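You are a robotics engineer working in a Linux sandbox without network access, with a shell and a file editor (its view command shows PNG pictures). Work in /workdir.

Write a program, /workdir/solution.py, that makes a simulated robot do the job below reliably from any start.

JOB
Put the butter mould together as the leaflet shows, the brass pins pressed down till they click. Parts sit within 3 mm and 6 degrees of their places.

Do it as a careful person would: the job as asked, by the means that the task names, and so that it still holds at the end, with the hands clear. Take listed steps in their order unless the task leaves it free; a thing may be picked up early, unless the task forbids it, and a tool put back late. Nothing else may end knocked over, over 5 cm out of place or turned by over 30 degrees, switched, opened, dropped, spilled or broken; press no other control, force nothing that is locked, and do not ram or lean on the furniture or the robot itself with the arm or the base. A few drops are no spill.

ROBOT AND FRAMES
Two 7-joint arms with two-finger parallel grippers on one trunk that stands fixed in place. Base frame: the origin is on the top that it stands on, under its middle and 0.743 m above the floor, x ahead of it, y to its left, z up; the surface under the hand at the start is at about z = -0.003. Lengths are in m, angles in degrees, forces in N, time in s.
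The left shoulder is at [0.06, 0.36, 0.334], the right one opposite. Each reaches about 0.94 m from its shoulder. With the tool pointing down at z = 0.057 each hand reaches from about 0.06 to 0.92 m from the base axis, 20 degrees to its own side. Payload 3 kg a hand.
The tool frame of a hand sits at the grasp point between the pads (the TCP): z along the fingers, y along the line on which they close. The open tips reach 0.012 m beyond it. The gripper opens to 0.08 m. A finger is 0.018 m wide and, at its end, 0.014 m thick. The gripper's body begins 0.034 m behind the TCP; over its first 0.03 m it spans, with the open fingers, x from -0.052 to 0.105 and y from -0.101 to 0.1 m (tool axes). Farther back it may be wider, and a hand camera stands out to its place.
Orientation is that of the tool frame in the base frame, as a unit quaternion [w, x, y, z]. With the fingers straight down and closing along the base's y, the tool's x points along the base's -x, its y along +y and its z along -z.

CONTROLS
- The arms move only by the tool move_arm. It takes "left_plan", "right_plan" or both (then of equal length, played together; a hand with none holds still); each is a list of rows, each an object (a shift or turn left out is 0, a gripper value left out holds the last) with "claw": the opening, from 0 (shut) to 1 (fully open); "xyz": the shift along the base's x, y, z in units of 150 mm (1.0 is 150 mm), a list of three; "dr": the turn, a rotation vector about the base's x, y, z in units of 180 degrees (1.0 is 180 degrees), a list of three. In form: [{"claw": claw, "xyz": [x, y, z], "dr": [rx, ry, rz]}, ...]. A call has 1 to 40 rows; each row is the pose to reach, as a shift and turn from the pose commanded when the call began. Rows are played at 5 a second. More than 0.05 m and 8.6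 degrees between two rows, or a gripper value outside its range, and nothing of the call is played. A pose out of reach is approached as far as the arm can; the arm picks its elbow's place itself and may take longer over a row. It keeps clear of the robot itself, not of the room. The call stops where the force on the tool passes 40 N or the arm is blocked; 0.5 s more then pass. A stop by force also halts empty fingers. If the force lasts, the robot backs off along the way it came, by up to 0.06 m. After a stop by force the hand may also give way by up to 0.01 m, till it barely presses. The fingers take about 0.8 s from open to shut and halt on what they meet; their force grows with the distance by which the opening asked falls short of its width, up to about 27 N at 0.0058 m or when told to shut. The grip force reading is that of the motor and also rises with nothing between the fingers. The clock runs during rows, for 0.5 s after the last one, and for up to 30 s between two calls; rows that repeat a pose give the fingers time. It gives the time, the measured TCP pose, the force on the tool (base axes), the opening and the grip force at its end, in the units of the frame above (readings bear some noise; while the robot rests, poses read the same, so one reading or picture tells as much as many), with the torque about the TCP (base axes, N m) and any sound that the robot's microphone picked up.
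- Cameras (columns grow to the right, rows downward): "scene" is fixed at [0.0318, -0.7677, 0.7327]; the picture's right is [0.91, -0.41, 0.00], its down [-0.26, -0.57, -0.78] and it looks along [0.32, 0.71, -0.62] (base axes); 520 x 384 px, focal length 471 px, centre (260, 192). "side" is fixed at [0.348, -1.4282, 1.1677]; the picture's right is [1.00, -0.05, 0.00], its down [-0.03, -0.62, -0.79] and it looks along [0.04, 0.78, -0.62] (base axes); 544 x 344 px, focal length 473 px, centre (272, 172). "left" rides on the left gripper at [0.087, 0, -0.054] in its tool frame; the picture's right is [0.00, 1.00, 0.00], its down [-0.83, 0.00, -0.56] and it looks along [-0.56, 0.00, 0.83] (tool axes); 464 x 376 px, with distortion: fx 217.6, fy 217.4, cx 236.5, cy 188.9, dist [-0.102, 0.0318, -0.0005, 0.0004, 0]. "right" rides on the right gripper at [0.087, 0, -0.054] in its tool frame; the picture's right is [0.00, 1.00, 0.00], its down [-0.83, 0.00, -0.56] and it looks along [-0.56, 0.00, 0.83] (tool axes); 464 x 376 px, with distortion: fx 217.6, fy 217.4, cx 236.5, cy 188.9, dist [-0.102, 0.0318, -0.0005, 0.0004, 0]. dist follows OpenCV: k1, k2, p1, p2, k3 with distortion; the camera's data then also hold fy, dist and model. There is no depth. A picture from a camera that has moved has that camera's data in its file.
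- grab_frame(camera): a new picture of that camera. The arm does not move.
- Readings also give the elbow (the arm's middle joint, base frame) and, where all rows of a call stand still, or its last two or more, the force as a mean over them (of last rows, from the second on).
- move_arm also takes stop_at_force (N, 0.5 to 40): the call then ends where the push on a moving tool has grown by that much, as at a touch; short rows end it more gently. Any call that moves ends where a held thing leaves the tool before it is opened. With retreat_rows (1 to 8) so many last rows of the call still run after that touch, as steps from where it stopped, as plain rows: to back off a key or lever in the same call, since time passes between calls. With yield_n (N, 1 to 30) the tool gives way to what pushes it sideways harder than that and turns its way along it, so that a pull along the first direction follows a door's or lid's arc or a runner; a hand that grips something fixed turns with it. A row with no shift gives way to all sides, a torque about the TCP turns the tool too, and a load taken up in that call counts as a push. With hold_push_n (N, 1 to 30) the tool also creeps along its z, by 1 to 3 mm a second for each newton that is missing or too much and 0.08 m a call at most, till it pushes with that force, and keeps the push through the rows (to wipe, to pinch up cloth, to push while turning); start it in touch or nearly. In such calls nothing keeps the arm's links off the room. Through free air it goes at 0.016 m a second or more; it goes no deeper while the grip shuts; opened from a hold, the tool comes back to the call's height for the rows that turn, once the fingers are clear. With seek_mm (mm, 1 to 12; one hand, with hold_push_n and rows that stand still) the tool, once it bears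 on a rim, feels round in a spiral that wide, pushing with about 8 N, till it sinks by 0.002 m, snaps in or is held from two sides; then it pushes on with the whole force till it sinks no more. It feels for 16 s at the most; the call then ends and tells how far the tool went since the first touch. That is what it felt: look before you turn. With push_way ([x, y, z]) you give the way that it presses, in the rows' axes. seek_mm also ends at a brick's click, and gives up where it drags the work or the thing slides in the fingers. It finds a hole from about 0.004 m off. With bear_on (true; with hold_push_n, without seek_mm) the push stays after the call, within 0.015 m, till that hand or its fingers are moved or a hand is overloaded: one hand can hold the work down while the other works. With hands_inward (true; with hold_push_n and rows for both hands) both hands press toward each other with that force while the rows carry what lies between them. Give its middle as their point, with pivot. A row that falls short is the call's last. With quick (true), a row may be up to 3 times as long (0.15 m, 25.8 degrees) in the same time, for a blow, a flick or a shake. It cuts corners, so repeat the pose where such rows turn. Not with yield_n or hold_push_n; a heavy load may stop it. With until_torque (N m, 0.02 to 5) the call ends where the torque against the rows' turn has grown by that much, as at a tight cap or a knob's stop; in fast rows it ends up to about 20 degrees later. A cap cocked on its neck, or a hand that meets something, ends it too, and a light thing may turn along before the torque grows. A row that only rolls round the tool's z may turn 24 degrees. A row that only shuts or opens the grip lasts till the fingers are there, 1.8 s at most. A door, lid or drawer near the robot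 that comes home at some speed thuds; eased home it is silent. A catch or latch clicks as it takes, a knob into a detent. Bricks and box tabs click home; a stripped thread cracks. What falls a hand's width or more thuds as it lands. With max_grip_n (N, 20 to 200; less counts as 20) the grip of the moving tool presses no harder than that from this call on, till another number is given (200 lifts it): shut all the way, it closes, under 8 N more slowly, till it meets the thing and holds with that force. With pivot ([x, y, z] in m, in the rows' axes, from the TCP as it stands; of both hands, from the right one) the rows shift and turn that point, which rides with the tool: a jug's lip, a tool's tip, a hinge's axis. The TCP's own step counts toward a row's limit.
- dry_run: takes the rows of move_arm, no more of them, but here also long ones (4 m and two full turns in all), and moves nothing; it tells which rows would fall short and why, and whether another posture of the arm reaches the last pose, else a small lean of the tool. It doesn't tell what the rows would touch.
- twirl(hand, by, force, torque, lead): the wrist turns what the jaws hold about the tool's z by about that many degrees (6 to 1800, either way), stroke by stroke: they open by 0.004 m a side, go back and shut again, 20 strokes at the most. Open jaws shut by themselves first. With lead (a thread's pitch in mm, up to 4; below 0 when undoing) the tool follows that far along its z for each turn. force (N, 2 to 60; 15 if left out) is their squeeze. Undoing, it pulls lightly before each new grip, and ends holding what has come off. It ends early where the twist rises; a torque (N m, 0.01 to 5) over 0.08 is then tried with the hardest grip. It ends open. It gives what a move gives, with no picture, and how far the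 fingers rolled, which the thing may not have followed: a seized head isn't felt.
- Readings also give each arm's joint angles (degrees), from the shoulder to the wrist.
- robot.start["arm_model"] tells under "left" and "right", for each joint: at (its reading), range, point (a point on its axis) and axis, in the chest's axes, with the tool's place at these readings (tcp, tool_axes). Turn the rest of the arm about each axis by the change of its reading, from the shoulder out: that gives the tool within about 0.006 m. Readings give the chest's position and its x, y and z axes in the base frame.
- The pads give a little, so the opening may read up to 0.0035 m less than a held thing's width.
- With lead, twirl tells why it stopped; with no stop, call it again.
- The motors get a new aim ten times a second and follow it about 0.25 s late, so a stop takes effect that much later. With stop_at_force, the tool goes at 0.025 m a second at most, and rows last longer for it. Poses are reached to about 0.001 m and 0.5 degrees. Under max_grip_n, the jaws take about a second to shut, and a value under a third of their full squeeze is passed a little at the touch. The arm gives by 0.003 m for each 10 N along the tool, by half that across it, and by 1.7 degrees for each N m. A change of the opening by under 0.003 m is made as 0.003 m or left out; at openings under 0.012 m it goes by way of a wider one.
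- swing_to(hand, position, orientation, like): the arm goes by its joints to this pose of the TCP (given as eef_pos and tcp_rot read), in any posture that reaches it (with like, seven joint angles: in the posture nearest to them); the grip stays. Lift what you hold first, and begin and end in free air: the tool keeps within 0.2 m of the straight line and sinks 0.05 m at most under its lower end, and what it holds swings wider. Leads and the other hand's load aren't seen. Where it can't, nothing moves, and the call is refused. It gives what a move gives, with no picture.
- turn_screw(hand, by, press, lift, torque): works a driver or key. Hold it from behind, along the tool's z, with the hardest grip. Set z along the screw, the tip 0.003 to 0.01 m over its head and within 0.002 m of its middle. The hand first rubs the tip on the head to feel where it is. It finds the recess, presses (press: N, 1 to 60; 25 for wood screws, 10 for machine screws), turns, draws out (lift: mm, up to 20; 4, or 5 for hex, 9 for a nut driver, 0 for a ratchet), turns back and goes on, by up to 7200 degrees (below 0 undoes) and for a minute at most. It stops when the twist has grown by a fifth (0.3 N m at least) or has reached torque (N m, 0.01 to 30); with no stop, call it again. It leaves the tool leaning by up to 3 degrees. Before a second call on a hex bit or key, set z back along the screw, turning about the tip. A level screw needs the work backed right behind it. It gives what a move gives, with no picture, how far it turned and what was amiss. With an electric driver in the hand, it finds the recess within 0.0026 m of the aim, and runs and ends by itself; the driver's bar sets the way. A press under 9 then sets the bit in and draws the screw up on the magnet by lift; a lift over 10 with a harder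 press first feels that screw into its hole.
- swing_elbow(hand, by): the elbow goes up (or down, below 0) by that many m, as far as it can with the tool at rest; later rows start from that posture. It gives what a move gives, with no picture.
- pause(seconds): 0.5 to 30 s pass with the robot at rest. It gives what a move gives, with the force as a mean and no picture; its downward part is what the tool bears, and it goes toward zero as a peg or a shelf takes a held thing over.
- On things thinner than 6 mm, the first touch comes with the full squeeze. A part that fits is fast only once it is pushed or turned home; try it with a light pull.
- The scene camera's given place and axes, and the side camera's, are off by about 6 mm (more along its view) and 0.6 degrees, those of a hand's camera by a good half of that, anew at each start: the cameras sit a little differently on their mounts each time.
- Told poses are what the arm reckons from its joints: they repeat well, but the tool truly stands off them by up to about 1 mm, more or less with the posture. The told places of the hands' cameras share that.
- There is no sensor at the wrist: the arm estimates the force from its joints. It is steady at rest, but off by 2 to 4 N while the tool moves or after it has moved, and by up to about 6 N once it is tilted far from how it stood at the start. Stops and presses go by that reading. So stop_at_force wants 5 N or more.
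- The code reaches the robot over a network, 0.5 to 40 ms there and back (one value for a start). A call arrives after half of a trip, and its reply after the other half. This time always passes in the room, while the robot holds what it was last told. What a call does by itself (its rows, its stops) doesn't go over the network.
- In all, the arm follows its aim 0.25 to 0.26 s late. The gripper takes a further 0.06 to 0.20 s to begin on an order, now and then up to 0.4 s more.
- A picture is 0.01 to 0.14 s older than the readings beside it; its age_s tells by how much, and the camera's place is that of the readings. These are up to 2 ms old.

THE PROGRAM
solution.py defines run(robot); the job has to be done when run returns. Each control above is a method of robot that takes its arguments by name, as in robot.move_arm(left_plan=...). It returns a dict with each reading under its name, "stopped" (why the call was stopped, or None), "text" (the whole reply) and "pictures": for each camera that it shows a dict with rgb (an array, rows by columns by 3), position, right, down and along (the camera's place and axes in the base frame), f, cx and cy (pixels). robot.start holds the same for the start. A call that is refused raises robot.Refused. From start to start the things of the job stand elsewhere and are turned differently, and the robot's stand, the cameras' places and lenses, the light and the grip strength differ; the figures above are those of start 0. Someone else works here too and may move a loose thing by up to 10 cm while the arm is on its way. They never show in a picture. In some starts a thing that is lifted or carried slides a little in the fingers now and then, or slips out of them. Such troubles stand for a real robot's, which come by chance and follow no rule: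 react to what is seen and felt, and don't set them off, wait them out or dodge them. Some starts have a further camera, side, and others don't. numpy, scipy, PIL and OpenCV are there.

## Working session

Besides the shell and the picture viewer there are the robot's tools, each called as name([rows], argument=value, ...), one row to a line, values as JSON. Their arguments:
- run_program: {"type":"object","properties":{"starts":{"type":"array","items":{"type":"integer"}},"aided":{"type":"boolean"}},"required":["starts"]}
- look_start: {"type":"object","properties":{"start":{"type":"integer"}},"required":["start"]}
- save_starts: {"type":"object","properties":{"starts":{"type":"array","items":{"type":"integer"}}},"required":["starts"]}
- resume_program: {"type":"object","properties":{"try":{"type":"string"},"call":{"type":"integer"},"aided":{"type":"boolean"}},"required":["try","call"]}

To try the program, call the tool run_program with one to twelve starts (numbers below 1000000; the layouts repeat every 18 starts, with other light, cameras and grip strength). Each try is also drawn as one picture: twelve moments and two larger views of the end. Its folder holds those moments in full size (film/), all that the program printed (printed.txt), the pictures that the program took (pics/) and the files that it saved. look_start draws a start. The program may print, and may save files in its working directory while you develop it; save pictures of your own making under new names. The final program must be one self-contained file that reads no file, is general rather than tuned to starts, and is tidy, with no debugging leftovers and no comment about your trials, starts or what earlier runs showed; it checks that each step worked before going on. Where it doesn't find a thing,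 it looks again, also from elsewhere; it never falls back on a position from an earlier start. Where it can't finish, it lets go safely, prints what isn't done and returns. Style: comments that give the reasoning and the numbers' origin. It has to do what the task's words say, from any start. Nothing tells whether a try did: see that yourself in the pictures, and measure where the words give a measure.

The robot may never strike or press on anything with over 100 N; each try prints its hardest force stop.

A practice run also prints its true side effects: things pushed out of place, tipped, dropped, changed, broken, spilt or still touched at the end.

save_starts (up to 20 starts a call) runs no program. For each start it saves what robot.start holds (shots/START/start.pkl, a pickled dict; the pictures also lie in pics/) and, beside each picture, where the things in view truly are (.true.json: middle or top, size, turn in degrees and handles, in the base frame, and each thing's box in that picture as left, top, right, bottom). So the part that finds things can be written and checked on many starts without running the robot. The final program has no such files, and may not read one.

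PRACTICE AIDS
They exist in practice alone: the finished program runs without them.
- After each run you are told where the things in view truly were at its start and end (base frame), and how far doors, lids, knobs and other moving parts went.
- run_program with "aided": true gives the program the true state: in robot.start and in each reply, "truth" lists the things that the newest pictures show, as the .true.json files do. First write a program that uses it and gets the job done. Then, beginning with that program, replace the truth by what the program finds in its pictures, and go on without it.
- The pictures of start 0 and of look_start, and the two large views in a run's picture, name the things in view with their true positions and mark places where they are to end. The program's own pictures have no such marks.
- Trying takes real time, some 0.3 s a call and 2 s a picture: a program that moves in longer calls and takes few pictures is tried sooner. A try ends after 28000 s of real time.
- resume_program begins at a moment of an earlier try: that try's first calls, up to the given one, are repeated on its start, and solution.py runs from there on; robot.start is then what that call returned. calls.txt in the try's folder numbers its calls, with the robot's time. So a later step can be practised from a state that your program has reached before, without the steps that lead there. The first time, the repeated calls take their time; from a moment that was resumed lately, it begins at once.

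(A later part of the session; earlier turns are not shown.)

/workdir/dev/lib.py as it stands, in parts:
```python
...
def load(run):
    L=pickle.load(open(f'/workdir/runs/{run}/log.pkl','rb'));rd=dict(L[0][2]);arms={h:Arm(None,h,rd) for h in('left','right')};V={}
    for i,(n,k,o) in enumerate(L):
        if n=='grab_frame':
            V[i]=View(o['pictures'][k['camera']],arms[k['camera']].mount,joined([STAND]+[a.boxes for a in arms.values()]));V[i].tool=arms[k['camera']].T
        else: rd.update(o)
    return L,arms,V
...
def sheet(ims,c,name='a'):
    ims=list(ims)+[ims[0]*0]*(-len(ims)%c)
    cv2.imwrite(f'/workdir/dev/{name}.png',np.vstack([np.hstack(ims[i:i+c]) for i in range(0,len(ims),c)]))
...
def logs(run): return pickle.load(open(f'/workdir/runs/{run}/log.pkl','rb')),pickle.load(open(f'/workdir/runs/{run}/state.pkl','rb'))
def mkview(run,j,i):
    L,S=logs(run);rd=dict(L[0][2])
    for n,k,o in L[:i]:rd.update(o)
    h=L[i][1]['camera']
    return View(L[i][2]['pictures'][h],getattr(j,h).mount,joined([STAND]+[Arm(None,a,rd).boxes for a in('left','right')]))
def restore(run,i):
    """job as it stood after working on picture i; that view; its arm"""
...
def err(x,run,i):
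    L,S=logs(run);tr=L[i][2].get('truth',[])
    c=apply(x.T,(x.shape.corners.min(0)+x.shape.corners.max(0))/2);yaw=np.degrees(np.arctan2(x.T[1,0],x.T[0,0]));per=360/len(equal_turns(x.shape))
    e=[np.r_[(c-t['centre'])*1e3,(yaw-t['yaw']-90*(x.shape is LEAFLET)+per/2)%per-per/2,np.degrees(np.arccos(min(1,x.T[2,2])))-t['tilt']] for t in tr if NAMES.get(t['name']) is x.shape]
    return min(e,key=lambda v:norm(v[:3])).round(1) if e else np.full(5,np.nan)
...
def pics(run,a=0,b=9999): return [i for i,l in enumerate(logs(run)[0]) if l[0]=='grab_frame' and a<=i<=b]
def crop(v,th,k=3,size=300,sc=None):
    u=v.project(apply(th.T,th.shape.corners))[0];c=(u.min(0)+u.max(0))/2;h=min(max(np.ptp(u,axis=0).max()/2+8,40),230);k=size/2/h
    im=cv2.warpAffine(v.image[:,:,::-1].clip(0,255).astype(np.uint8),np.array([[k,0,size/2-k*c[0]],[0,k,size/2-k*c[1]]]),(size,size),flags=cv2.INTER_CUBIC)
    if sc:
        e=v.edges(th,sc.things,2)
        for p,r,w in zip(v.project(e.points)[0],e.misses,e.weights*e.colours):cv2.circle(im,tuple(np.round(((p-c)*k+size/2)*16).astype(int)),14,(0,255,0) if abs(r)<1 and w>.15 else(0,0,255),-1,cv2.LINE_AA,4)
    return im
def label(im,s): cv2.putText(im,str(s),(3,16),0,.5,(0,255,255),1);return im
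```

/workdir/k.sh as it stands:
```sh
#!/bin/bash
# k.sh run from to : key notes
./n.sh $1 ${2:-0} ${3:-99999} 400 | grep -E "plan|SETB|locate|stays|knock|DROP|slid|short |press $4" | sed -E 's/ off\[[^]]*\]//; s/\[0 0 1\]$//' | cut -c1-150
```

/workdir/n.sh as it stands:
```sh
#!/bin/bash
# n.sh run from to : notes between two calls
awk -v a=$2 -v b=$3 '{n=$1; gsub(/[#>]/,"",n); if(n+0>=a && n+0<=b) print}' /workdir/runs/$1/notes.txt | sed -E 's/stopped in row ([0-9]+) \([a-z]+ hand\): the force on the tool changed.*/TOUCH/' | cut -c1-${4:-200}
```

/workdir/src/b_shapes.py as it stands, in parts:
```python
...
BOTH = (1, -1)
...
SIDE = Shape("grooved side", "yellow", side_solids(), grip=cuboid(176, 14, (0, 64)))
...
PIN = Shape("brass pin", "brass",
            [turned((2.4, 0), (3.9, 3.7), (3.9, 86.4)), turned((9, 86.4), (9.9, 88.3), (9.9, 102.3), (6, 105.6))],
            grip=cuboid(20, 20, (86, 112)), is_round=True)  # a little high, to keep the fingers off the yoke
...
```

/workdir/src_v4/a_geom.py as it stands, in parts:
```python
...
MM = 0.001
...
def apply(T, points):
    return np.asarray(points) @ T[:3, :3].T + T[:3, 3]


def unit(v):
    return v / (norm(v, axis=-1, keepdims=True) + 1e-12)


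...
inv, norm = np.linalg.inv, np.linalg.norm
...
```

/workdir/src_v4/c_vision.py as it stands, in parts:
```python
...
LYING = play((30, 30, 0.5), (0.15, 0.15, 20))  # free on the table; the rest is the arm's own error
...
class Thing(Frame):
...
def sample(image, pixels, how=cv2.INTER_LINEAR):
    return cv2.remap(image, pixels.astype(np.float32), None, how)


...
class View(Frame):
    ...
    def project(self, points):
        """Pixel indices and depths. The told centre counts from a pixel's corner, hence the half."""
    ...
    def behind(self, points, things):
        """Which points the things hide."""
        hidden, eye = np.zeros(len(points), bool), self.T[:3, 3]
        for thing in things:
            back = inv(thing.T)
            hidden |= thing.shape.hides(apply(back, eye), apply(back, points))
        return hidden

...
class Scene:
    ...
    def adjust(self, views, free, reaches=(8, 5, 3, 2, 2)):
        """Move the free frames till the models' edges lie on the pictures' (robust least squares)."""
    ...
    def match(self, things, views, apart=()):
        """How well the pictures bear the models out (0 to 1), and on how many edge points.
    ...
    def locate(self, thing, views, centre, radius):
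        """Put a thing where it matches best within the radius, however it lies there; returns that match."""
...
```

View /workdir/dev/a.png

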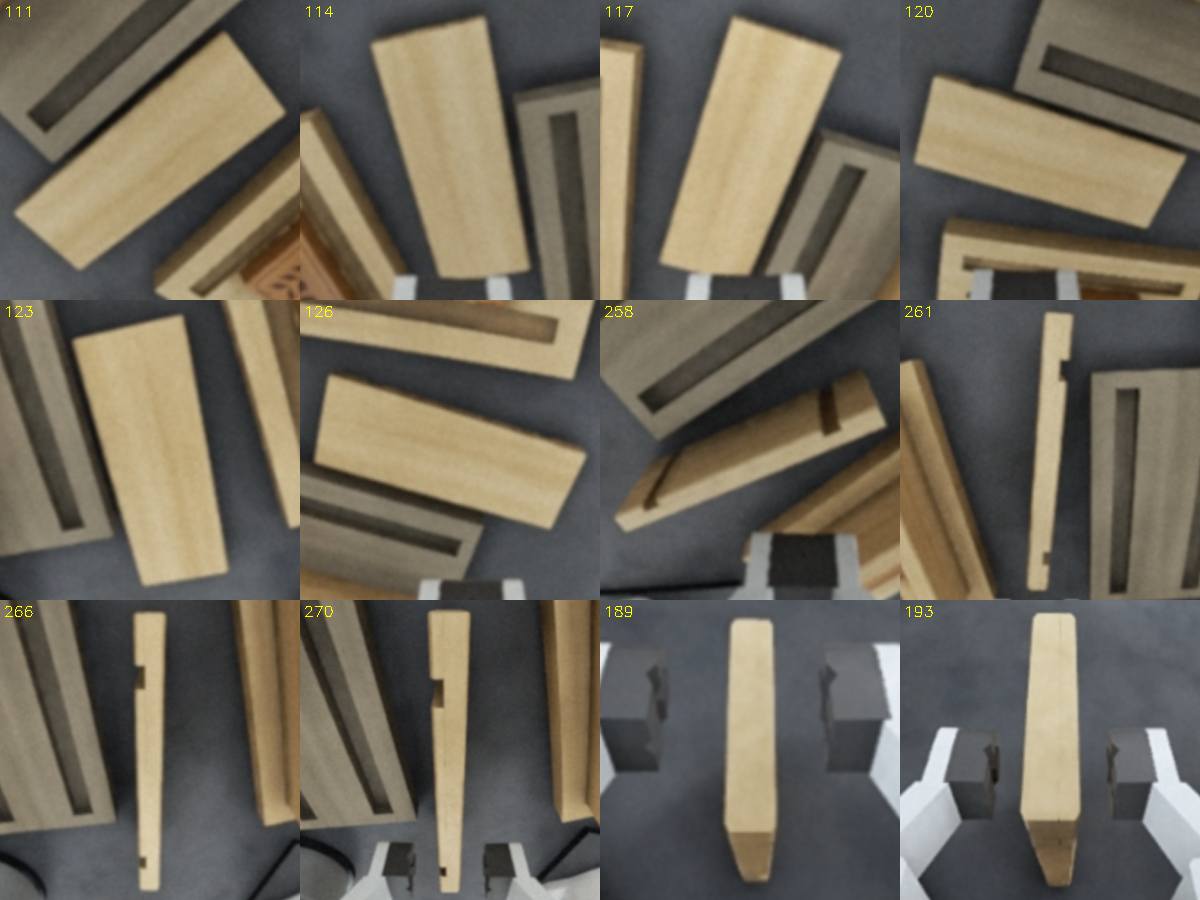

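```bash
cd /workdir/dev && cat > r4.py <<'EOF'
from lib import *
def contr(sc,th,v):
    out={}
    for s in BOTH:
        spots=[((7*s,z),(0,s,0)) for z in (12,32,52)]+[((4.5*s,32+32*k),(0,0,k)) for k in BOTH]
        res=[]
        for (yz,n),x in itertools.product(spots,BOTH):
            p=apply(th.T,[(x*(60.5+d)*MM,yz[0]*MM,yz[1]*MM) for d in range(-14,15)])
            u,dep=v.project(p)
            ok=unit(v.T[:3,3]-p[14])@th.T[:3,:3]@n>.3 and (sample(v.free_depth,u[None],cv2.INTER_NEAREST)[0]>dep).all() and not v.behind(p,[t for t in sc.things if t is not th]).any()
            if ok:
                I=np.log(sample(v.image[...,0],u[None])[0]+10);res.append('%s%.2f'%('t' if n[2] else '',min(I[:4].mean(),I[-4:].mean())-I[7:-7].min()))
        out[s]=' '.join(res)
    return out
def go(run,st,a,b,pick):
    j,v,arm=restore(run,st);sc=j.scene
    for th in pick(j):
        for i in pics(run,a,b):
            o=contr(sc,th,mkview(run,j,i))
            if o[1] or o[-1]:print(run,i,'+',o[1],'| -',o[-1])
loose=lambda j:[t for t in j.scene.things if t.shape is SIDE and t.parent is j.scene.table]
go('020_start8',126,108,126,loose);go('020_start8',261,256,272,loose);go('020_start8',101,95,101,loose)
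def dr(P):
    def f(j):
        T,m=pickle.load(open(f'/tmp/drop_018_start10_{P}.pkl','rb'));th=Thing(SIDE,j.scene.table,inv(j.scene.table.T)@T,LYING);j.scene.things.append(th);return [th]
    return f
for P in (97,141):go('018_start10',pics('018_start10',P)[5],P,pics('018_start10',P)[5],dr(P))
for r in ('020_start6','020_start9','019_start25'):
    go(r,pics(r,0,46)[-1],20,46,lambda j:[t for t in j.scene.things if t.shape is SIDE][:1])
EOF
python r4.py; cd ..; sed -i 's/|short |press /|> short |> press /' k.sh; ./k.sh 020_start6 43 | grep -v 'short -\?[01]\.' | head -70
```

```text
020_start8 111 +  | - -0.00 0.02 0.00 0.01 -0.00 0.02
020_start8 114 +  | - 0.01 0.01 0.01 0.02 -0.00
020_start8 117 +  | - 0.01 0.01 0.01 -0.00 -0.00
020_start8 120 +  | - 0.01 0.00 0.02 0.01 0.01 0.02
020_start8 123 +  | - 0.00 0.01 0.01 0.01 0.00 0.00
020_start8 126 +  | - 0.00 0.00 0.03 0.01 -0.00 0.01
020_start8 258 + t0.01 t0.06 | - 0.41 0.78 0.57 0.83 0.63 0.73 t0.74 t0.88
020_start8 261 + t0.01 t-0.00 | - t1.42 t0.68
020_start8 266 + t-0.00 t0.01 | - t0.81 t0.96
020_start8 270 + t0.00 t-0.00 | - t1.35 t1.07
020_start8 98 +  | - 0.00 -0.00 0.02 -0.00
020_start8 101 +  | - 0.00 0.00 -0.01 0.02
018_start10 97 + 0.31 0.41 0.31 0.44 0.35 0.38 t0.05 t0.22 | - t0.03
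018_start10 103 + 0.42 0.35 0.43 0.33 0.40 0.36 | - 
018_start10 107 + 0.41 0.30 0.38 0.33 0.43 0.37 | - 
018_start10 110 + 0.36 0.38 0.37 0.46 0.42 0.42 | - 
018_start10 113 + 0.37 0.43 0.41 0.53 0.43 0.49 | - 
018_start10 116 + 0.41 0.34 0.41 0.35 0.43 0.36 t0.12 t0.24 | - t0.10 t-0.07
018_start10 141 + 0.29 0.39 0.27 0.40 0.33 0.36 t-0.01 t0.06 | - t-0.08
018_start10 144 + 0.52 0.30 0.42 0.33 0.34 0.29 | - 
018_start10 147 + 0.37 0.29 0.38 0.37 0.38 0.29 | - 
018_start10 152 + 0.37 0.51 0.41 0.68 0.42 0.68 | - 
018_start10 157 + 0.37 0.37 0.37 0.41 0.35 0.44 | - 
018_start10 160 + 0.34 0.53 0.39 0.53 0.36 0.55 | - 
020_start9 22 + t0.41 t0.44 | - 0.02 -0.01 -0.00 0.00 t0.00 t0.01
020_start9 26 + 0.66 0.65 t0.64 | - t-0.00
020_start9 29 + t0.64 t0.43 | - t0.00 t0.00
020_start9 32 + t0.51 | - 0.01 0.02 t0.00
020_start9 36 + t0.63 | - 0.02 -0.00 0.00 t-0.00
020_start9 41 + t0.64 | - t-0.00
020_start9 44 + t0.71 | - 0.03 -0.00 0.01 t-0.00
019_start25 22 + t0.51 t0.39 | - 0.03 0.00 0.01 0.02 t0.00 t0.00
019_start25 26 + 0.70 0.64 t0.70 | - t-0.01
019_start25 29 + t0.82 t0.65 | - t0.03 t0.00
019_start25 33 + t0.83 | - 0.02 -0.04 0.00 0.00 t0.01 t-0.01
019_start25 37 +  | - 0.02 0.01 -0.00 t-0.00
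019_start25 43 + t0.61 t0.71 | - 0.02 0.02 0.00 -0.02 t0.01 t-0.02
019_start25 46 + t0.68 | - 0.02 0.01 t-0.00
47> plan left <print err[-0 0.3 -0.4 -0 0]> 2.34 Carry 0.05 -0.89 -0.89 seat [0 0 0.017] 
67> DROP <print err[0.1 -0.3 94.7 -0.2 0]>
67> SETBACK dev drop
75> stays <print err[0.3 -0.1 -0.5 -0.1 0]> 0.92
76> plan left <print err[0.3 -0.1 -0.5 -0.1 0]> 2.33 Carry 0.05 -0.89 -0.89 seat [0 0 0.017] 
101> short 4.30 1 <print err[-0.3 0.4 1.1 -0.5 2]>
107> short 2.85 2 <print err[0 0.2 0.7 0.5 1]>
113> short 4.23 3 <print err[0.2 0.2 -0.7 -0.4 0]>
124> plan left <grooved err[-0.6 3.3 -1.3 -1.3 0]> 0.00 Carry 0.01 -1.00 -1.00 seat [0 0.033 0.014] 
155> plan left <grooved err[-0.2 0.8 -1.2 0.3 0]> 0.01 Carry 0.01 -1.00 -1.00 seat [0 -0.033 0.014] 
172> DROP <grooved err[0.4 -13.1 145.1 -2.9 118]>
172> SETBACK dev drop
179> stays <grooved err[9.3 98.8 15.5 -3.7 118]> 0.38
179> locate <grooved err[18.3 55.2 38.5 -38.6 0]> 0.32 [0.08 0.27 0.29 0.32]
195> stays <grooved err[9.7 99 16 -3.5 118]> 0.15
195> locate <grooved err[-0.1 0.5 -0.2 -179.5 118]> 0.86 [0.86 0.86 0.86 0.86]
196> plan left <grooved err[-0.1 0.5 -0.2 -179.5 118]> 11.15 Nudge [-0.077 -0.021 0] True -1.00
212> stays <grooved err[69.6 32.4 9.8 175.9 83]> 0.16
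212> locate <grooved err[1.1 1.2 -6.5 0.2 83]> 0.79 [0.43 0.43 0.75 0.79]
212> plan left <grooved err[1.1 1.2 -6.5 0.2 83]> 17.22 Carry 0.06 -1.00 -1.00 TABLE [0.178 0.344 0.007] [0 -1 0]
236> short 2.04 1 <grooved err[1.1 -0.4 -2 -0.2 84]>
239> plan left <grooved err[1.4 -0.4 -1.3 -0.5 90]> 8.82 Carry 0.06 -1.00 0.00 TABLE [0.182 0.36 0.088] [1 0 0]
266> plan right <grooved err[-0.6 -0.2 -1.3 -6.1 90]> 2.00 Carry 0.01 -0.89 -0.45 seat [0 -0.033 0.014] 
278> SETBACK things near the grooved side have been moved
278> plan right <grooved err[1.4 0.3 -0.9 17.7 90]> 1.90 Carry 0.01 -0.89 -0.45 seat [0 -0.033 0.014] 
310> plan right <end err[-0.9 1.3 -1.3 0.4 0]> 4.57 Carry 0.01 -0.89 -0.89 seat [0.06 0 0.022] 
327> DROP <end err[-44.6 -81.5 147.8 28.3 103]>
327> SETBACK dev drop
338> stays <end err[-7.4 55.9 -0.9 0 0]> 0.14
338> locate <end err[2.6 0.9 -17.2 -16.8 103]> 0.43 [0.17 0.18 0.21 0.43]
352> stays <end err[-7.5 55.9 -0.9 -0.6 0]> 0.05
352> locate <end err[0.2 0.9 0.3 -0.3 103]> 0.83 [0.82 0.83 0.83 0.83]
353> plan left <end err[0.2 0.9 0.3 -0.3 103]> 11.46 Carry 0.06 -0.81 -0.82 TABLE [0.126 0.346 0.03] [0 -1 0]
370> slid <end err[0.2 0.6 -0 -0.3 90]> 0.42
374> slid <end err[0.4 0.5 -1 -0.6 90]> 0.44
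380> plan left <end err[0.4 0.6 -0.9 -0.5 90]> 3.50 Carry 0.01 -0.45 -0.89 seat [0.06 0 0.022] 
404> slid <end err[-0.2 0.1 0.2 0.2 180]> 0.56
412> plan right <end err[-0 0 -0.9 0 0]> 8.36 Carry 0.01 -1.00 -1.00 TABLE [0.15 0.48 0] 
444> plan left <end err[0.4 0.7 -1.2 0.5 0]> 3.36 Carry 0.01 -0.89 -0.89 seat [-0.06 0 0.022] 
476> plan left <yoke err[-0.2 0.9 -1.3 -0.2 0]> 0.00 Carry 0.02 -1.00 -1.00 seat [0.078 0 0.058] 
507> plan right <yoke err[0.5 0.8 -1.3 -0.3 0]> 3.92 Carry 0.02 -0.64 -0.64 seat [-0.078 0 0.058] 
526> DROP <yoke err[-1.4 -0.1 95.8 -7.8 0]>
526> SETBACK dev drop
533> stays <yoke err[0.2 0.2 -0.3 -0.3 0]> 0.90
534> plan right <yoke err[0.2 0.2 -0.3 -0.3 0]> 5.37 Carry 0.02 -0.57 -0.57 seat [-0.078 0 0.058] 
563> plan left <brass err[1.3 0.3 -0.5 0 0]> 1.50 Carry 0.02 -0.97 -0.97 seat [0.078 0 0.008] 
582> DROP <brass err[15.2 20.4 100.3 15 28]>
582> SETBACK dev drop
590> stays <brass err[13.3 17.3 -9.1 -15 28]> 0.03
590> locate <brass err[-0.2 1.5 -3.2 5.1 28]> 0.59 [0.29 0.31 0.4 0.59]
602> stays <brass err[13.3 17.1 -8.9 -15 28]> 0.06
602> locate <brass err[-0.1 0.6 0.5 1.7 28]> 0.76 [0.19 0.3 0.74 0.76]
603> plan right <brass err[-0.1 0.6 0.5 1.7 28]> 1.47 Carry 0.02 -0.82 -0.45 seat [0.078 0 0.008] 
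627> short 84.82 1 <brass err[-1.7 -1.3 -1.7 8.4 3]>
633> short 85.24 2 <brass err[-2.6 -1 -1.3 9.4 3]>
639> short 85.10 3 <brass err[-3 -0.7 -1.4 9.4 3]>
645> short 85.46 4 <brass err[-3.2 -1.6 -1.1 9.4 3]>
651> short 84.43 5 <brass err[-2.5 -0.5 -2.2 9.7 4]>
657> short 83.98 6 <brass err[-3 -1.2 -2.5 9.2 4]>
663> short 83.67 7 <brass err[-2.8 -0.9 -2.8 9.6 4]>
669> short 83.73 8 <brass err[-2.8 -0.8 -2.8 10.1 4]>
670> SETBACK the right arm did not get the brass pin into its place
670> plan right <brass err[-2.7 -1.3 -3.1 10.1 4]> 0.32 Carry 0.02 -0.50 -0.50 seat [-0.078 0 0.008] 
680> short 84.77 1 <brass err[-2.1 -2.4 -2.1 10.2 4]>
686> short 85.28 2 <brass err[-2.1 -3.2 -1.4 10.3 4]>
692> short 85.50 3 <brass err[-2.3 -3.3 -1.2 9.8 4]>
698> short 85.00 4 <brass err[-2.2 -3 -1.7 10.3 4]>
704> short 85.27 5 <brass err[-2.4 -3.6 -1.5 9.7 4]>
710> short 84.70 6 <brass err[-2.5 -2.7 -2.3 10.2 4]>
716> short 85.24 7 <brass err[-1.8 -3.4 -1.6 10.2 4]>
```

```bash
cd /workdir; ./k.sh 020_start6 840 | tail -32; echo; ./k.sh 020_start9 43 | grep -v 'short -\?[01]\.'
```

```text
845> short 11.49 2 <brass err[-4.4 2.7 -2.4 11.5 6]>
851> short 11.66 3 <brass err[-4.8 3.2 -2.2 11.6 6]>
857> short 10.93 4 <brass err[-4.9 3.3 -2.9 11.6 6]>
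863> short 11.17 5 <brass err[-5.1 3.4 -2.8 12.6 6]>
869> short 11.05 6 <brass err[-5.3 3.4 -2.8 12.4 6]>
875> short 12.46 7 <brass err[-5.3 3.5 -1.5 12.5 6]>
881> short 11.46 8 <brass err[-5.5 3.5 -2.4 12.5 6]>
882> SETBACK the right arm did not get the brass pin into its place
882> plan right <brass err[-5.5 3.5 -3.2 12.5 6]> 1.43 Carry 0.02 -0.51 -0.51 seat [0.078 0 0.008] 
893> short 10.42 1 <brass err[-3.3 -4.6 -3.6 12.4 6]>
920> press left False -19.08 [-0 -0 -0.118 -0 -0 -2.618]
923> plan left <brass err[0.2 0.4 -0.7 0.1 0]> 2.46 Carry 0.02 -0.89 -0.89 seat [-0.078 0 0.008] 
948> short 3.20 1 <brass err[-1 -0.8 -1.5 -0.6 1]>
963> SETBACK the left arm did not get through
978> press left True 1.50 [0.001 -0.004 -0.119 0.224 -0.172 1.822]
981> plan left <presser err[-1.1 0.7 -1 -0.5 0]> 0.00 Carry 0.03 -1.00 -1.00 seat [0 0 0.038] 
998> DROP <presser err[-114.4 -30 138 26.1 0]>
998> SETBACK dev drop
1004> stays <presser err[-38.4 36 -1.1 23 0]> 0.01
1004> locate <presser err[0.6 0.2 -1.5 -1 0]> 0.71 [0.12 0.23 0.71]
1004> knocked <yoke err[17.9 3 -1.4 0.3 0]> 0.26 193
1011> stays <yoke err[18 2.5 -1.2 0.4 0]> 0.28
1011> locate <yoke err[128.9 63.4 -59.3 76.1 0]> 0.20 [0 0 0.1 0.2]
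1029> stays <yoke err[18 2.5 -1.1 0.5 0]> 0.30
1029> locate <yoke err[0.1 0.7 -1 0.4 0]> 0.83 [0.54 0.82 0.83 0.83]
1029> plan left <yoke err[0.1 0.7 -1 0.4 0]> 1.60 Carry 0.02 -1.00 -1.00 seat [0.078 0 0.058] 
1054> short -0.61 1 <yoke err[-0.2 -0.6 -1.9 0 0]>
1059> plan left <presser err[0.3 0.6 -0.8 -0.3 0]> 0.00 Carry 0.03 -1.00 -1.00 seat [0 0 0.038] 
1083> short 0.33 1 <presser err[0.7 0.3 -1 -0.4 0]>

44> plan left <print err[0.4 0.9 1.1 -0.4 0]> 1.90 Carry 0.05 -0.97 -0.97 seat [0 0 0.017] 
65> DROP <print err[-1.1 0.3 92.4 -0.3 0]>
65> SETBACK dev drop
72> stays <print err[-0.8 0.8 1.4 -0.5 0]> 0.93
73> plan left <print err[-0.8 0.8 1.4 -0.5 0]> 1.89 Carry 0.05 -0.97 -0.97 seat [0 0 0.017] 
91> slid <print err[-0.9 0.5 1.3 0.3 0]> 0.49
103> plan left <grooved err[-0.8 -0.5 1.2 0.2 0]> 0.00 Carry 0.01 -1.00 -1.00 seat [0 0.033 0.014] 
117> SETBACK the grooved side slipped out of the fingers
124> stays <grooved err[-0.7 -0 1.2 0.5 0]> 0.88
125> plan left <grooved err[-0.7 -0 1.2 0.5 0]> 0.01 Carry 0.01 -1.00 -1.00 seat [0 0.033 0.014] 
156> plan left <grooved err[0.2 0.7 0.6 0.4 0]> 0.44 Carry 0.01 -1.00 -1.00 seat [0 -0.033 0.014] 
187> plan left <end err[0.2 -0.1 0.9 0.2 0]> 0.07 Carry 0.01 -1.00 -1.00 seat [-0.06 0 0.022] 
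216> plan left <end err[-0.4 0.4 0.7 0.2 0]> 0.67 Carry 0.01 -1.00 -1.00 seat [0.06 0 0.022] 
233> DROP <end err[-61.6 -60.4 162.4 27.7 107]>
233> SETBACK dev drop
239> stays <end err[-51.6 128.3 26.8 -77.9 107]> 0.09
239> locate <end err[-5.7 27.3 11.1 25.7 107]> 0.23 [0.08 0.1 0.22 0.23]
257> stays <end err[-51.7 128.5 26.9 -78.1 107]> 0.06
257> locate <end err[0 0.2 0.5 0.5 107]> 0.80 [0.8 0.8 0.8 0.8]
258> plan left <end err[0 0.2 0.5 0.5 107]> 8.32 Carry 0.06 -0.91 -0.64 TABLE [0.12 0.09 0] 
285> plan left <end err[0 1 1.1 -0 180]> 0.00 Carry 0.01 -1.00 -1.00 seat [0.06 0 0.022] 
314> plan left <yoke err[0.4 1.2 0.9 -0.9 0]> 1.89 Carry 0.02 -0.89 -0.89 seat [0.078 0 0.058] 
332> DROP <yoke err[79.3 30.5 190 17.6 146]>
332> SETBACK dev drop
342> stays <yoke err[62.2 144.4 0.8 39.7 0]> 0.00
342> locate <yoke err[-7.8 -14 -13.2 -6.2 146]> 0.76 [0.05 0.28 0.49 0.76]
343> plan left <yoke err[-7.8 -14 -13.2 -6.2 146]> 10.31 Carry 0.02 -0.97 -0.24 TABLE [-0.12 0.336 0.052] [0 1 0]
370> plan right <yoke err[-1 -1.2 1.1 0 90]> 2.47 Carry 0.02 -0.97 -0.24 seat [0.078 0 0.058] 
401> plan right <yoke err[0.3 2.1 1 -0.5 0]> 4.00 Carry 0.02 -0.77 -0.77 seat [-0.078 0 0.058] 
430> plan left <brass err[-0.3 -0.1 0.8 0.4 0]> 0.00 Carry 0.02 -1.00 -1.00 seat [0.078 0 0.008] 
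449> DROP <brass err[-78.1 -91.1 190 -8.2 0]>
449> SETBACK dev drop
457> stays <brass err[-17.6 53.1 0.3 0.5 0]> 0.00
457> locate <brass err[-35.8 -27 37.7 0.1 85]> 0.26 [0.12 0.13 0.25 0.26]
471> stays <brass err[-17.5 53.3 0.2 0.4 0]> 0.00
471> locate <brass err[-0.4 0.1 -0.1 1.6 85]> 0.61 [0 0.01 0.59 0.61]
472> plan right <brass err[-0.4 0.1 -0.1 1.6 85]> 13.17 Nudge [-0.08 0 0] False -1.00
488> stays <brass err[29.2 -33.4 17.6 -8.2 86]> 0.00
488> locate <brass err[-48.1 16.7 50.7 5.6 86]> 0.29 [0.22 0.27 0.27 0.29]
504> stays <brass err[29.1 -33.3 17.5 -8.3 86]> 0.00
504> locate <brass err[0.3 0 0.2 8 86]> 0.66 [0.08 0.3 0.61 0.66]
504> plan right <brass err[0.3 0 0.2 8 86]> 0.21 Carry 0.02 -1.00 0.00 seat [0.078 0 0.008] 
531> short 84.20 1 <brass err[-3.2 -2.3 -1.1 1.6 5]>
537> short 83.43 2 <brass err[-3.6 -2.5 -1.8 2.2 5]>
543> short 83.91 3 <brass err[-3.9 -2.9 -1.5 2.1 5]>
549> short 84.34 4 <brass err[-3.8 -2.4 -0.9 1.6 5]>
555> short 82.80 5 <brass err[-4.2 -2.4 -2.5 2.1 5]>
561> short 83.93 6 <brass err[-4.4 -2.8 -1.2 2.1 5]>
564> slid <brass err[-5.7 -3.2 -3.9 2.2 5]> 0.58
567> short 83.35 7 <brass err[-4.2 -2.9 -2 1.6 6]>
570> slid <brass err[-5.5 -3.6 -5 5.6 6]> 0.61
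573> short 83.33 8 <brass err[-4.2 -2.1 -1.9 5.2 5]>
574> SETBACK the right arm did not get the brass pin into its place
574> plan right <brass err[-4.5 -2.2 -1.6 5.1 5]> 1.77 Carry 0.02 -0.09 -0.09 seat [0.078 0 0.008] 
577> slid <brass err[-6.2 -0.5 -6.7 5.4 5]> 0.54
581> slid <brass err[-5.2 0.1 -0.6 5.4 6]> 0.45
584> short 84.85 1 <brass err[-4.8 -0.2 -0.5 5.9 6]>
587> slid <brass err[-5.4 -0.2 -2.9 5.9 6]> 0.50
590> short 85.05 2 <brass err[-5.6 -0 -0.2 5.4 5]>
593> slid <brass err[-7.1 -0.2 -3.1 5.4 5]> 0.46
596> short 90.73 3 <brass err[-5.7 -0.5 5.4 5.3 6]>
599> slid <brass err[-3.9 -0.5 -2.7 5.2 6]> 0.49
602> short 10.99 4 <brass err[-5 -0.4 -2.3 6.1 6]>
605> slid <brass err[-10.2 -0.3 -4.4 6.1 6]> 0.48
608> short 11.07 5 <brass err[-6 -0 -2.3 6.1 6]>
611> slid <brass err[-8.8 0 -5.2 6.4 6]> 0.53
614> short 11.56 6 <brass err[-5.7 0.4 -1.7 6 6]>
617> slid <brass err[-18.1 -1.2 0.7 6.2 6]> 0.49
620> short 11.15 7 <brass err[-5.8 0.1 -2.1 6.6 6]>
623> slid <brass err[-8.1 0.3 -2.2 6.5 6]> 0.42
626> short 10.56 8 <brass err[-6.3 0.6 -2.7 7 6]>
627> SETBACK the right arm did not get the brass pin into its place
627> plan right <brass err[-6.3 -0.4 -2.4 7 6]> 6.95 Carry 0.02 -0.09 -1.00 TABLE [0.072 0.145 0.004] [0.998 -0 0.069]
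631> slid <brass err[0.3 -0.1 -8.4 -1.5 90]> 0.45
635> slid <brass err[-3.2 5 -12.6 -1.5 90]> 0.51
638> short -2.39 1 <brass err[-1.8 1.7 -4.2 -2.3 90]>
641> plan right <brass err[-1.7 0.6 0.3 -14.7 86]> 1.89 Carry 0.02 -0.98 -0.24 seat [0.078 0 0.008] 
649> SETBACK the brass pin is not where it was
658> stays <brass err[-0.2 0.7 0.5 -13.9 86]> 0.77
658> knocked <yoke err[12.9 0.3 0.8 -0.2 0]> 0.13 172
665> stays <yoke err[12.4 1.2 0.9 0.3 0]> 0.16
665> locate <yoke err[175.7 69.7 -56.9 40.5 0]> 0.17 [0.08 0.12 0.14 0.17]
681> stays <yoke err[12.5 1.1 0.6 0.1 0]> 0.22
681> locate <yoke err[-0.3 0.1 0.8 0.1 0]> 0.78 [0.51 0.51 0.77 0.78]
681> plan left <yoke err[-0.3 0.1 0.8 0.1 0]> 0.01 Carry 0.02 -1.00 -1.00 seat [0.078 0 0.058] 
710> plan right <brass err[0.2 0.8 0.5 -14.4 86]> 1.62 Carry 0.02 -0.98 -0.24 seat [0.078 0 0.008] 
737> short 83.72 1 <brass err[-3.9 -8.6 -1.6 14.1 11]>
743> short 8.18 2 <brass err[-5.2 -11.2 -4.4 13.9 15]>
769> press left False -19.89 [-0 0 -0.118 0 0 2.618]
772> plan left <brass err[-1.1 1.3 0.7 0.2 0]> 0.18 Carry 0.02 -1.00 -1.00 seat [-0.078 0 0.008] 
797> short 5.19 1 <brass err[-0.6 -1.1 0.4 -0.2 0]>
814> press left True 0.59 [-0 0 -0.118 0 0 2.618]
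817> plan left <presser err[-0.1 0.7 0.9 -0.2 0]> 0.00 Carry 0.03 -1.00 -1.00 seat [0 0 0.038] 
835> DROP <presser err[92.3 26.8 155.2 76.8 63]>
835> SETBACK dev drop
841> stays <presser err[261.2 -20.4 1.1 -54.7 63]> 0.02
841> locate <presser err[-12.5 -43.3 1 -1.4 63]> 0.13 [0.1 0.12 0.13]
853> stays <presser err[262.3 -17.9 1.2 -58 63]> 0.01
853> locate <presser err[-0.4 0.3 0.7 -0.4 63]> 0.75 [0.74 0.74 0.75 0.75]
853> knocked <yoke err[9.6 0.7 1 -0.6 0]> 0.24 704
860> stays <yoke err[9.3 0.6 1.1 -0.4 0]> 0.21
860> locate <yoke err[7.9 -40.2 -23 -80.1 0]> 0.19 [0.11 0.13 0.13 0.19]
872> stays <yoke err[8.4 0.7 1.2 -0.9 0]> 0.18
872> locate <yoke err[-0.6 -0.1 1.3 -0.2 0]> 0.74 [0.69 0.73 0.74 0.74]
872> plan left <yoke err[-0.6 -0.1 1.3 -0.2 0]> 1.61 Carry 0.02 -1.00 -1.00 seat [0.078 0 0.058] 
901> plan left <presser err[-0.6 0.4 1.9 -0.4 64]> 22.45 Nudge [0.057 -0.057 0] True -0.89
917> stays <presser err[-25.7 31.1 0.8 -0.4 0]> 0.14
917> locate <presser err[-0.2 0.4 1.4 -0.4 0]> 0.80 [0.09 0.28 0.8]
917> plan left <presser err[-0.2 0.4 1.4 -0.4 0]> 3.28 Carry 0.03 -0.97 -0.97 seat [0 0 0.038] 
```

```bash
cd /workdir/dev && cat > r5.py <<'EOF'
from lib import *
run='020_start2';j,v,arm=restore(run,466);sc=j.scene
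th=[t for t in sc.things if t.shape is PIN and t not in j.seated][0]
V=[mkview(run,j,i) for i in pics(run,439,466)]
print([t for t in logs(run)[0][466][2]['truth'] if 'pin' in t['name']])
m=sc.locate(th,V,np.array([.39,-.02,0]),.3);print(m,err(th,run,466),th.T.round(3),[round(r[0],2) for r in sc.results])
print([np.round(sc.match([th],[v]),2) for v in V])
sheet([label(crop(v,th,sc=s,size=220),'') for s in (None,sc) for v in V],6)
EOF
python r5.py
```

```text
[{'name': 'brass pin', 'centre': [0.42, 0.041, 0.067], 'size': [0.02, 0.02, 0.106], 'yaw': -119.0, 'tilt': 12, 'foot_top_z': [0.012, 0.121]}, {'name': 'brass pin', 'centre': [0.44, 0.001, 0.054], 'size': [0.02, 0.02, 0.106], 'yaw': 12.0, 'tilt': 0, 'foot_top_z': [0.001, 0.107]}]
0.20116177 [ 1.4  6.1 22.6  3.7 55.9] [[ 0.402  0.698 -0.593  0.473]
 [-0.392  0.716  0.578 -0.023]
 [ 0.828  0.     0.561  0.047]
 [ 0.     0.     0.     1.   ]] [np.float64(0.0), np.float32(0.0), np.float32(-0.03), np.float32(0.2), np.float32(-0.04), np.float32(0.07), np.float32(-0.04), np.float32(-0.04), np.float64(-0.04), np.float32(-0.04)]
[array([0., 9.]), array([0.17, 1.  ]), array([ 0.21, 74.  ]), array([ 0.28, 31.  ]), array([ 0.39, 32.  ]), array([ 0.2, 38. ])]
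```

View /workdir/dev/a.png

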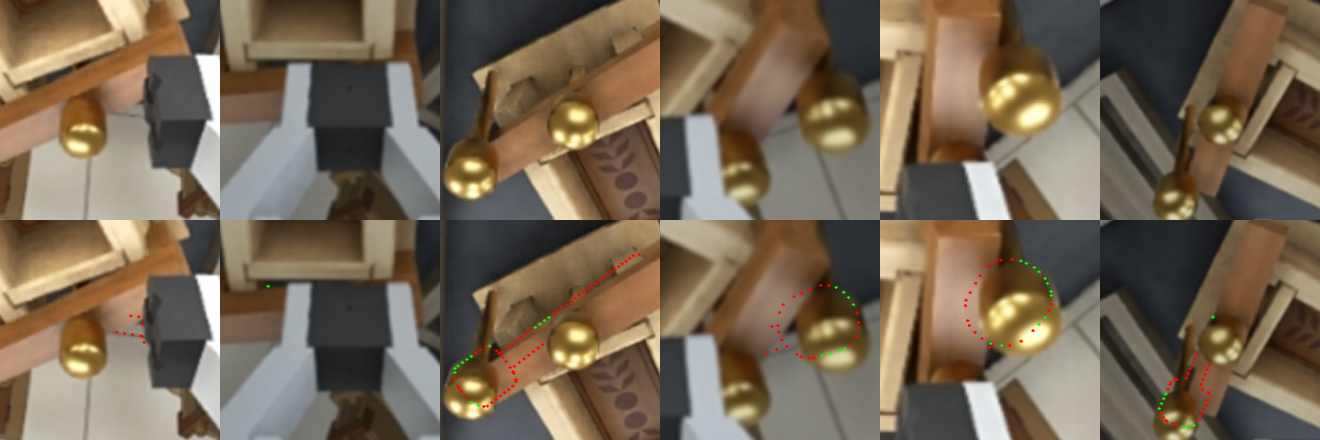

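```bash
cd /workdir/dev && cat > r6.py <<'EOF'
from lib import *
import re,collections
D=collections.defaultdict(list)
for run in sys.argv[1:]:
    N=open(f'/workdir/runs/{run}/notes.txt').read()
    for i in sorted(set(map(int,re.findall(r'(?m)^(\d+)> track <base',N)))):
        j,v,a=restore(run,i);sc=j.scene;n=len(j.seated)
        for p in j.seated:
            sc.adjust([v],[p],(2,2));m,c=sc.match([p],[v])
            if c>30:D[p.shape.name,'pre' if n<6 else 'yoked' if n<8 else 'pinned','load' if j.load(a) else 'free'].append((round(float(m),2),c,run[4:]+':%d'%i))
    logs.cache_clear()
for k in sorted(D):x=sorted(D[k]);print(k,len(x),'median',x[len(x)//2][0],*x[:3])
EOF
python r6.py 019_start0 019_start13 019_start25 017_start10 017_start14 017_start15 017_start3
```

```text
('brass pin', 'pinned', 'free') 7 median 0.62 (0.57, 39, 'start15:372') (0.61, 41, 'start0:374') (0.62, 35, 'start10:437')
('brass pin', 'pinned', 'load') 10 median 0.63 (0.55, 46, 'start15:365') (0.56, 40, 'start25:469') (0.58, 34, 'start14:434')
('end piece', 'pinned', 'free') 5 median 0.72 (0.54, 38, 'start0:374') (0.63, 48, 'start15:372') (0.72, 52, 'start25:476')
('end piece', 'pinned', 'load') 9 median 0.53 (0.45, 41, 'start25:465') (0.46, 45, 'start13:458') (0.52, 39, 'start13:386')
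('end piece', 'pre', 'free') 14 median 0.84 (0.78, 51, 'start15:164') (0.79, 54, 'start14:181') (0.81, 56, 'start25:266')
('end piece', 'pre', 'load') 1 median 0.75 (0.75, 34, 'start14:265')
('end piece', 'yoked', 'free') 4 median 0.69 (0.5, 50, 'start25:325') (0.64, 37, 'start25:295') (0.69, 48, 'start13:301')
('end piece', 'yoked', 'load') 3 median 0.61 (0.43, 31, 'start25:347') (0.61, 35, 'start10:337') (0.77, 32, 'start0:243')
('grooved side', 'pinned', 'free') 42 median 0.78 (0.39, 52, 'start25:357') (0.61, 52, 'start3:390') (0.64, 65, 'start14:441')
('grooved side', 'pinned', 'load') 41 median 0.77 (0.47, 107, 'start25:469') (0.58, 73, 'start14:434') (0.65, 67, 'start13:464')
('grooved side', 'pre', 'free') 55 median 0.79 (0.58, 176, 'start13:183') (0.58, 177, 'start0:102') (0.65, 162, 'start10:167')
('grooved side', 'pre', 'load') 97 median 0.8 (0.67, 109, 'start14:174') (0.68, 117, 'start13:205') (0.7, 73, 'start0:216')
('grooved side', 'yoked', 'free') 29 median 0.79 (0.4, 34, 'start10:328') (0.68, 61, 'start13:301') (0.71, 60, 'start15:252')
('grooved side', 'yoked', 'load') 56 median 0.79 (0.64, 32, 'start15:241') (0.64, 48, 'start15:245') (0.66, 36, 'start25:314')
('presser', 'pinned', 'free') 7 median 0.66 (0.54, 98, 'start14:441') (0.62, 136, 'start13:471') (0.64, 111, 'start0:374')
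('print block', 'pinned', 'free') 14 median 0.86 (0.53, 54, 'start25:407') (0.73, 67, 'start25:357') (0.76, 92, 'start3:390')
('print block', 'pinned', 'load') 15 median 0.77 (0.48, 73, 'start0:363') (0.64, 39, 'start25:391') (0.68, 84, 'start15:318')
('print block', 'pre', 'free') 38 median 0.81 (0.5, 74, 'start3:249') (0.61, 68, 'start15:164') (0.63, 81, 'start25:236')
('print block', 'pre', 'load') 68 median 0.82 (0.28, 61, 'start15:216') (0.39, 58, 'start3:271') (0.44, 57, 'start15:212')
('print block', 'yoked', 'free') 14 median 0.7 (0.36, 70, 'start15:223') (0.55, 65, 'start3:278') (0.62, 59, 'start25:325')
('print block', 'yoked', 'load') 27 median 0.83 (0.42, 38, 'start3:301') (0.61, 49, 'start25:343') (0.7, 50, 'start25:347')
('yoke', 'pinned', 'free') 38 median 0.84 (0.74, 102, 'start3:434') (0.75, 73, 'start0:331') (0.75, 130, 'start13:471')
('yoke', 'pinned', 'load') 50 median 0.85 (0.68, 33, 'start10:383') (0.68, 51, 'start15:365') (0.71, 43, 'start15:361')
('yoke', 'yoked', 'free') 22 median 0.87 (0.71, 52, 'start10:328') (0.74, 127, 'start15:252') (0.79, 44, 'start3:308')
('yoke', 'yoked', 'load') 33 median 0.87 (0.69, 46, 'start15:245') (0.78, 127, 'start10:306') (0.79, 51, 'start13:294')
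```

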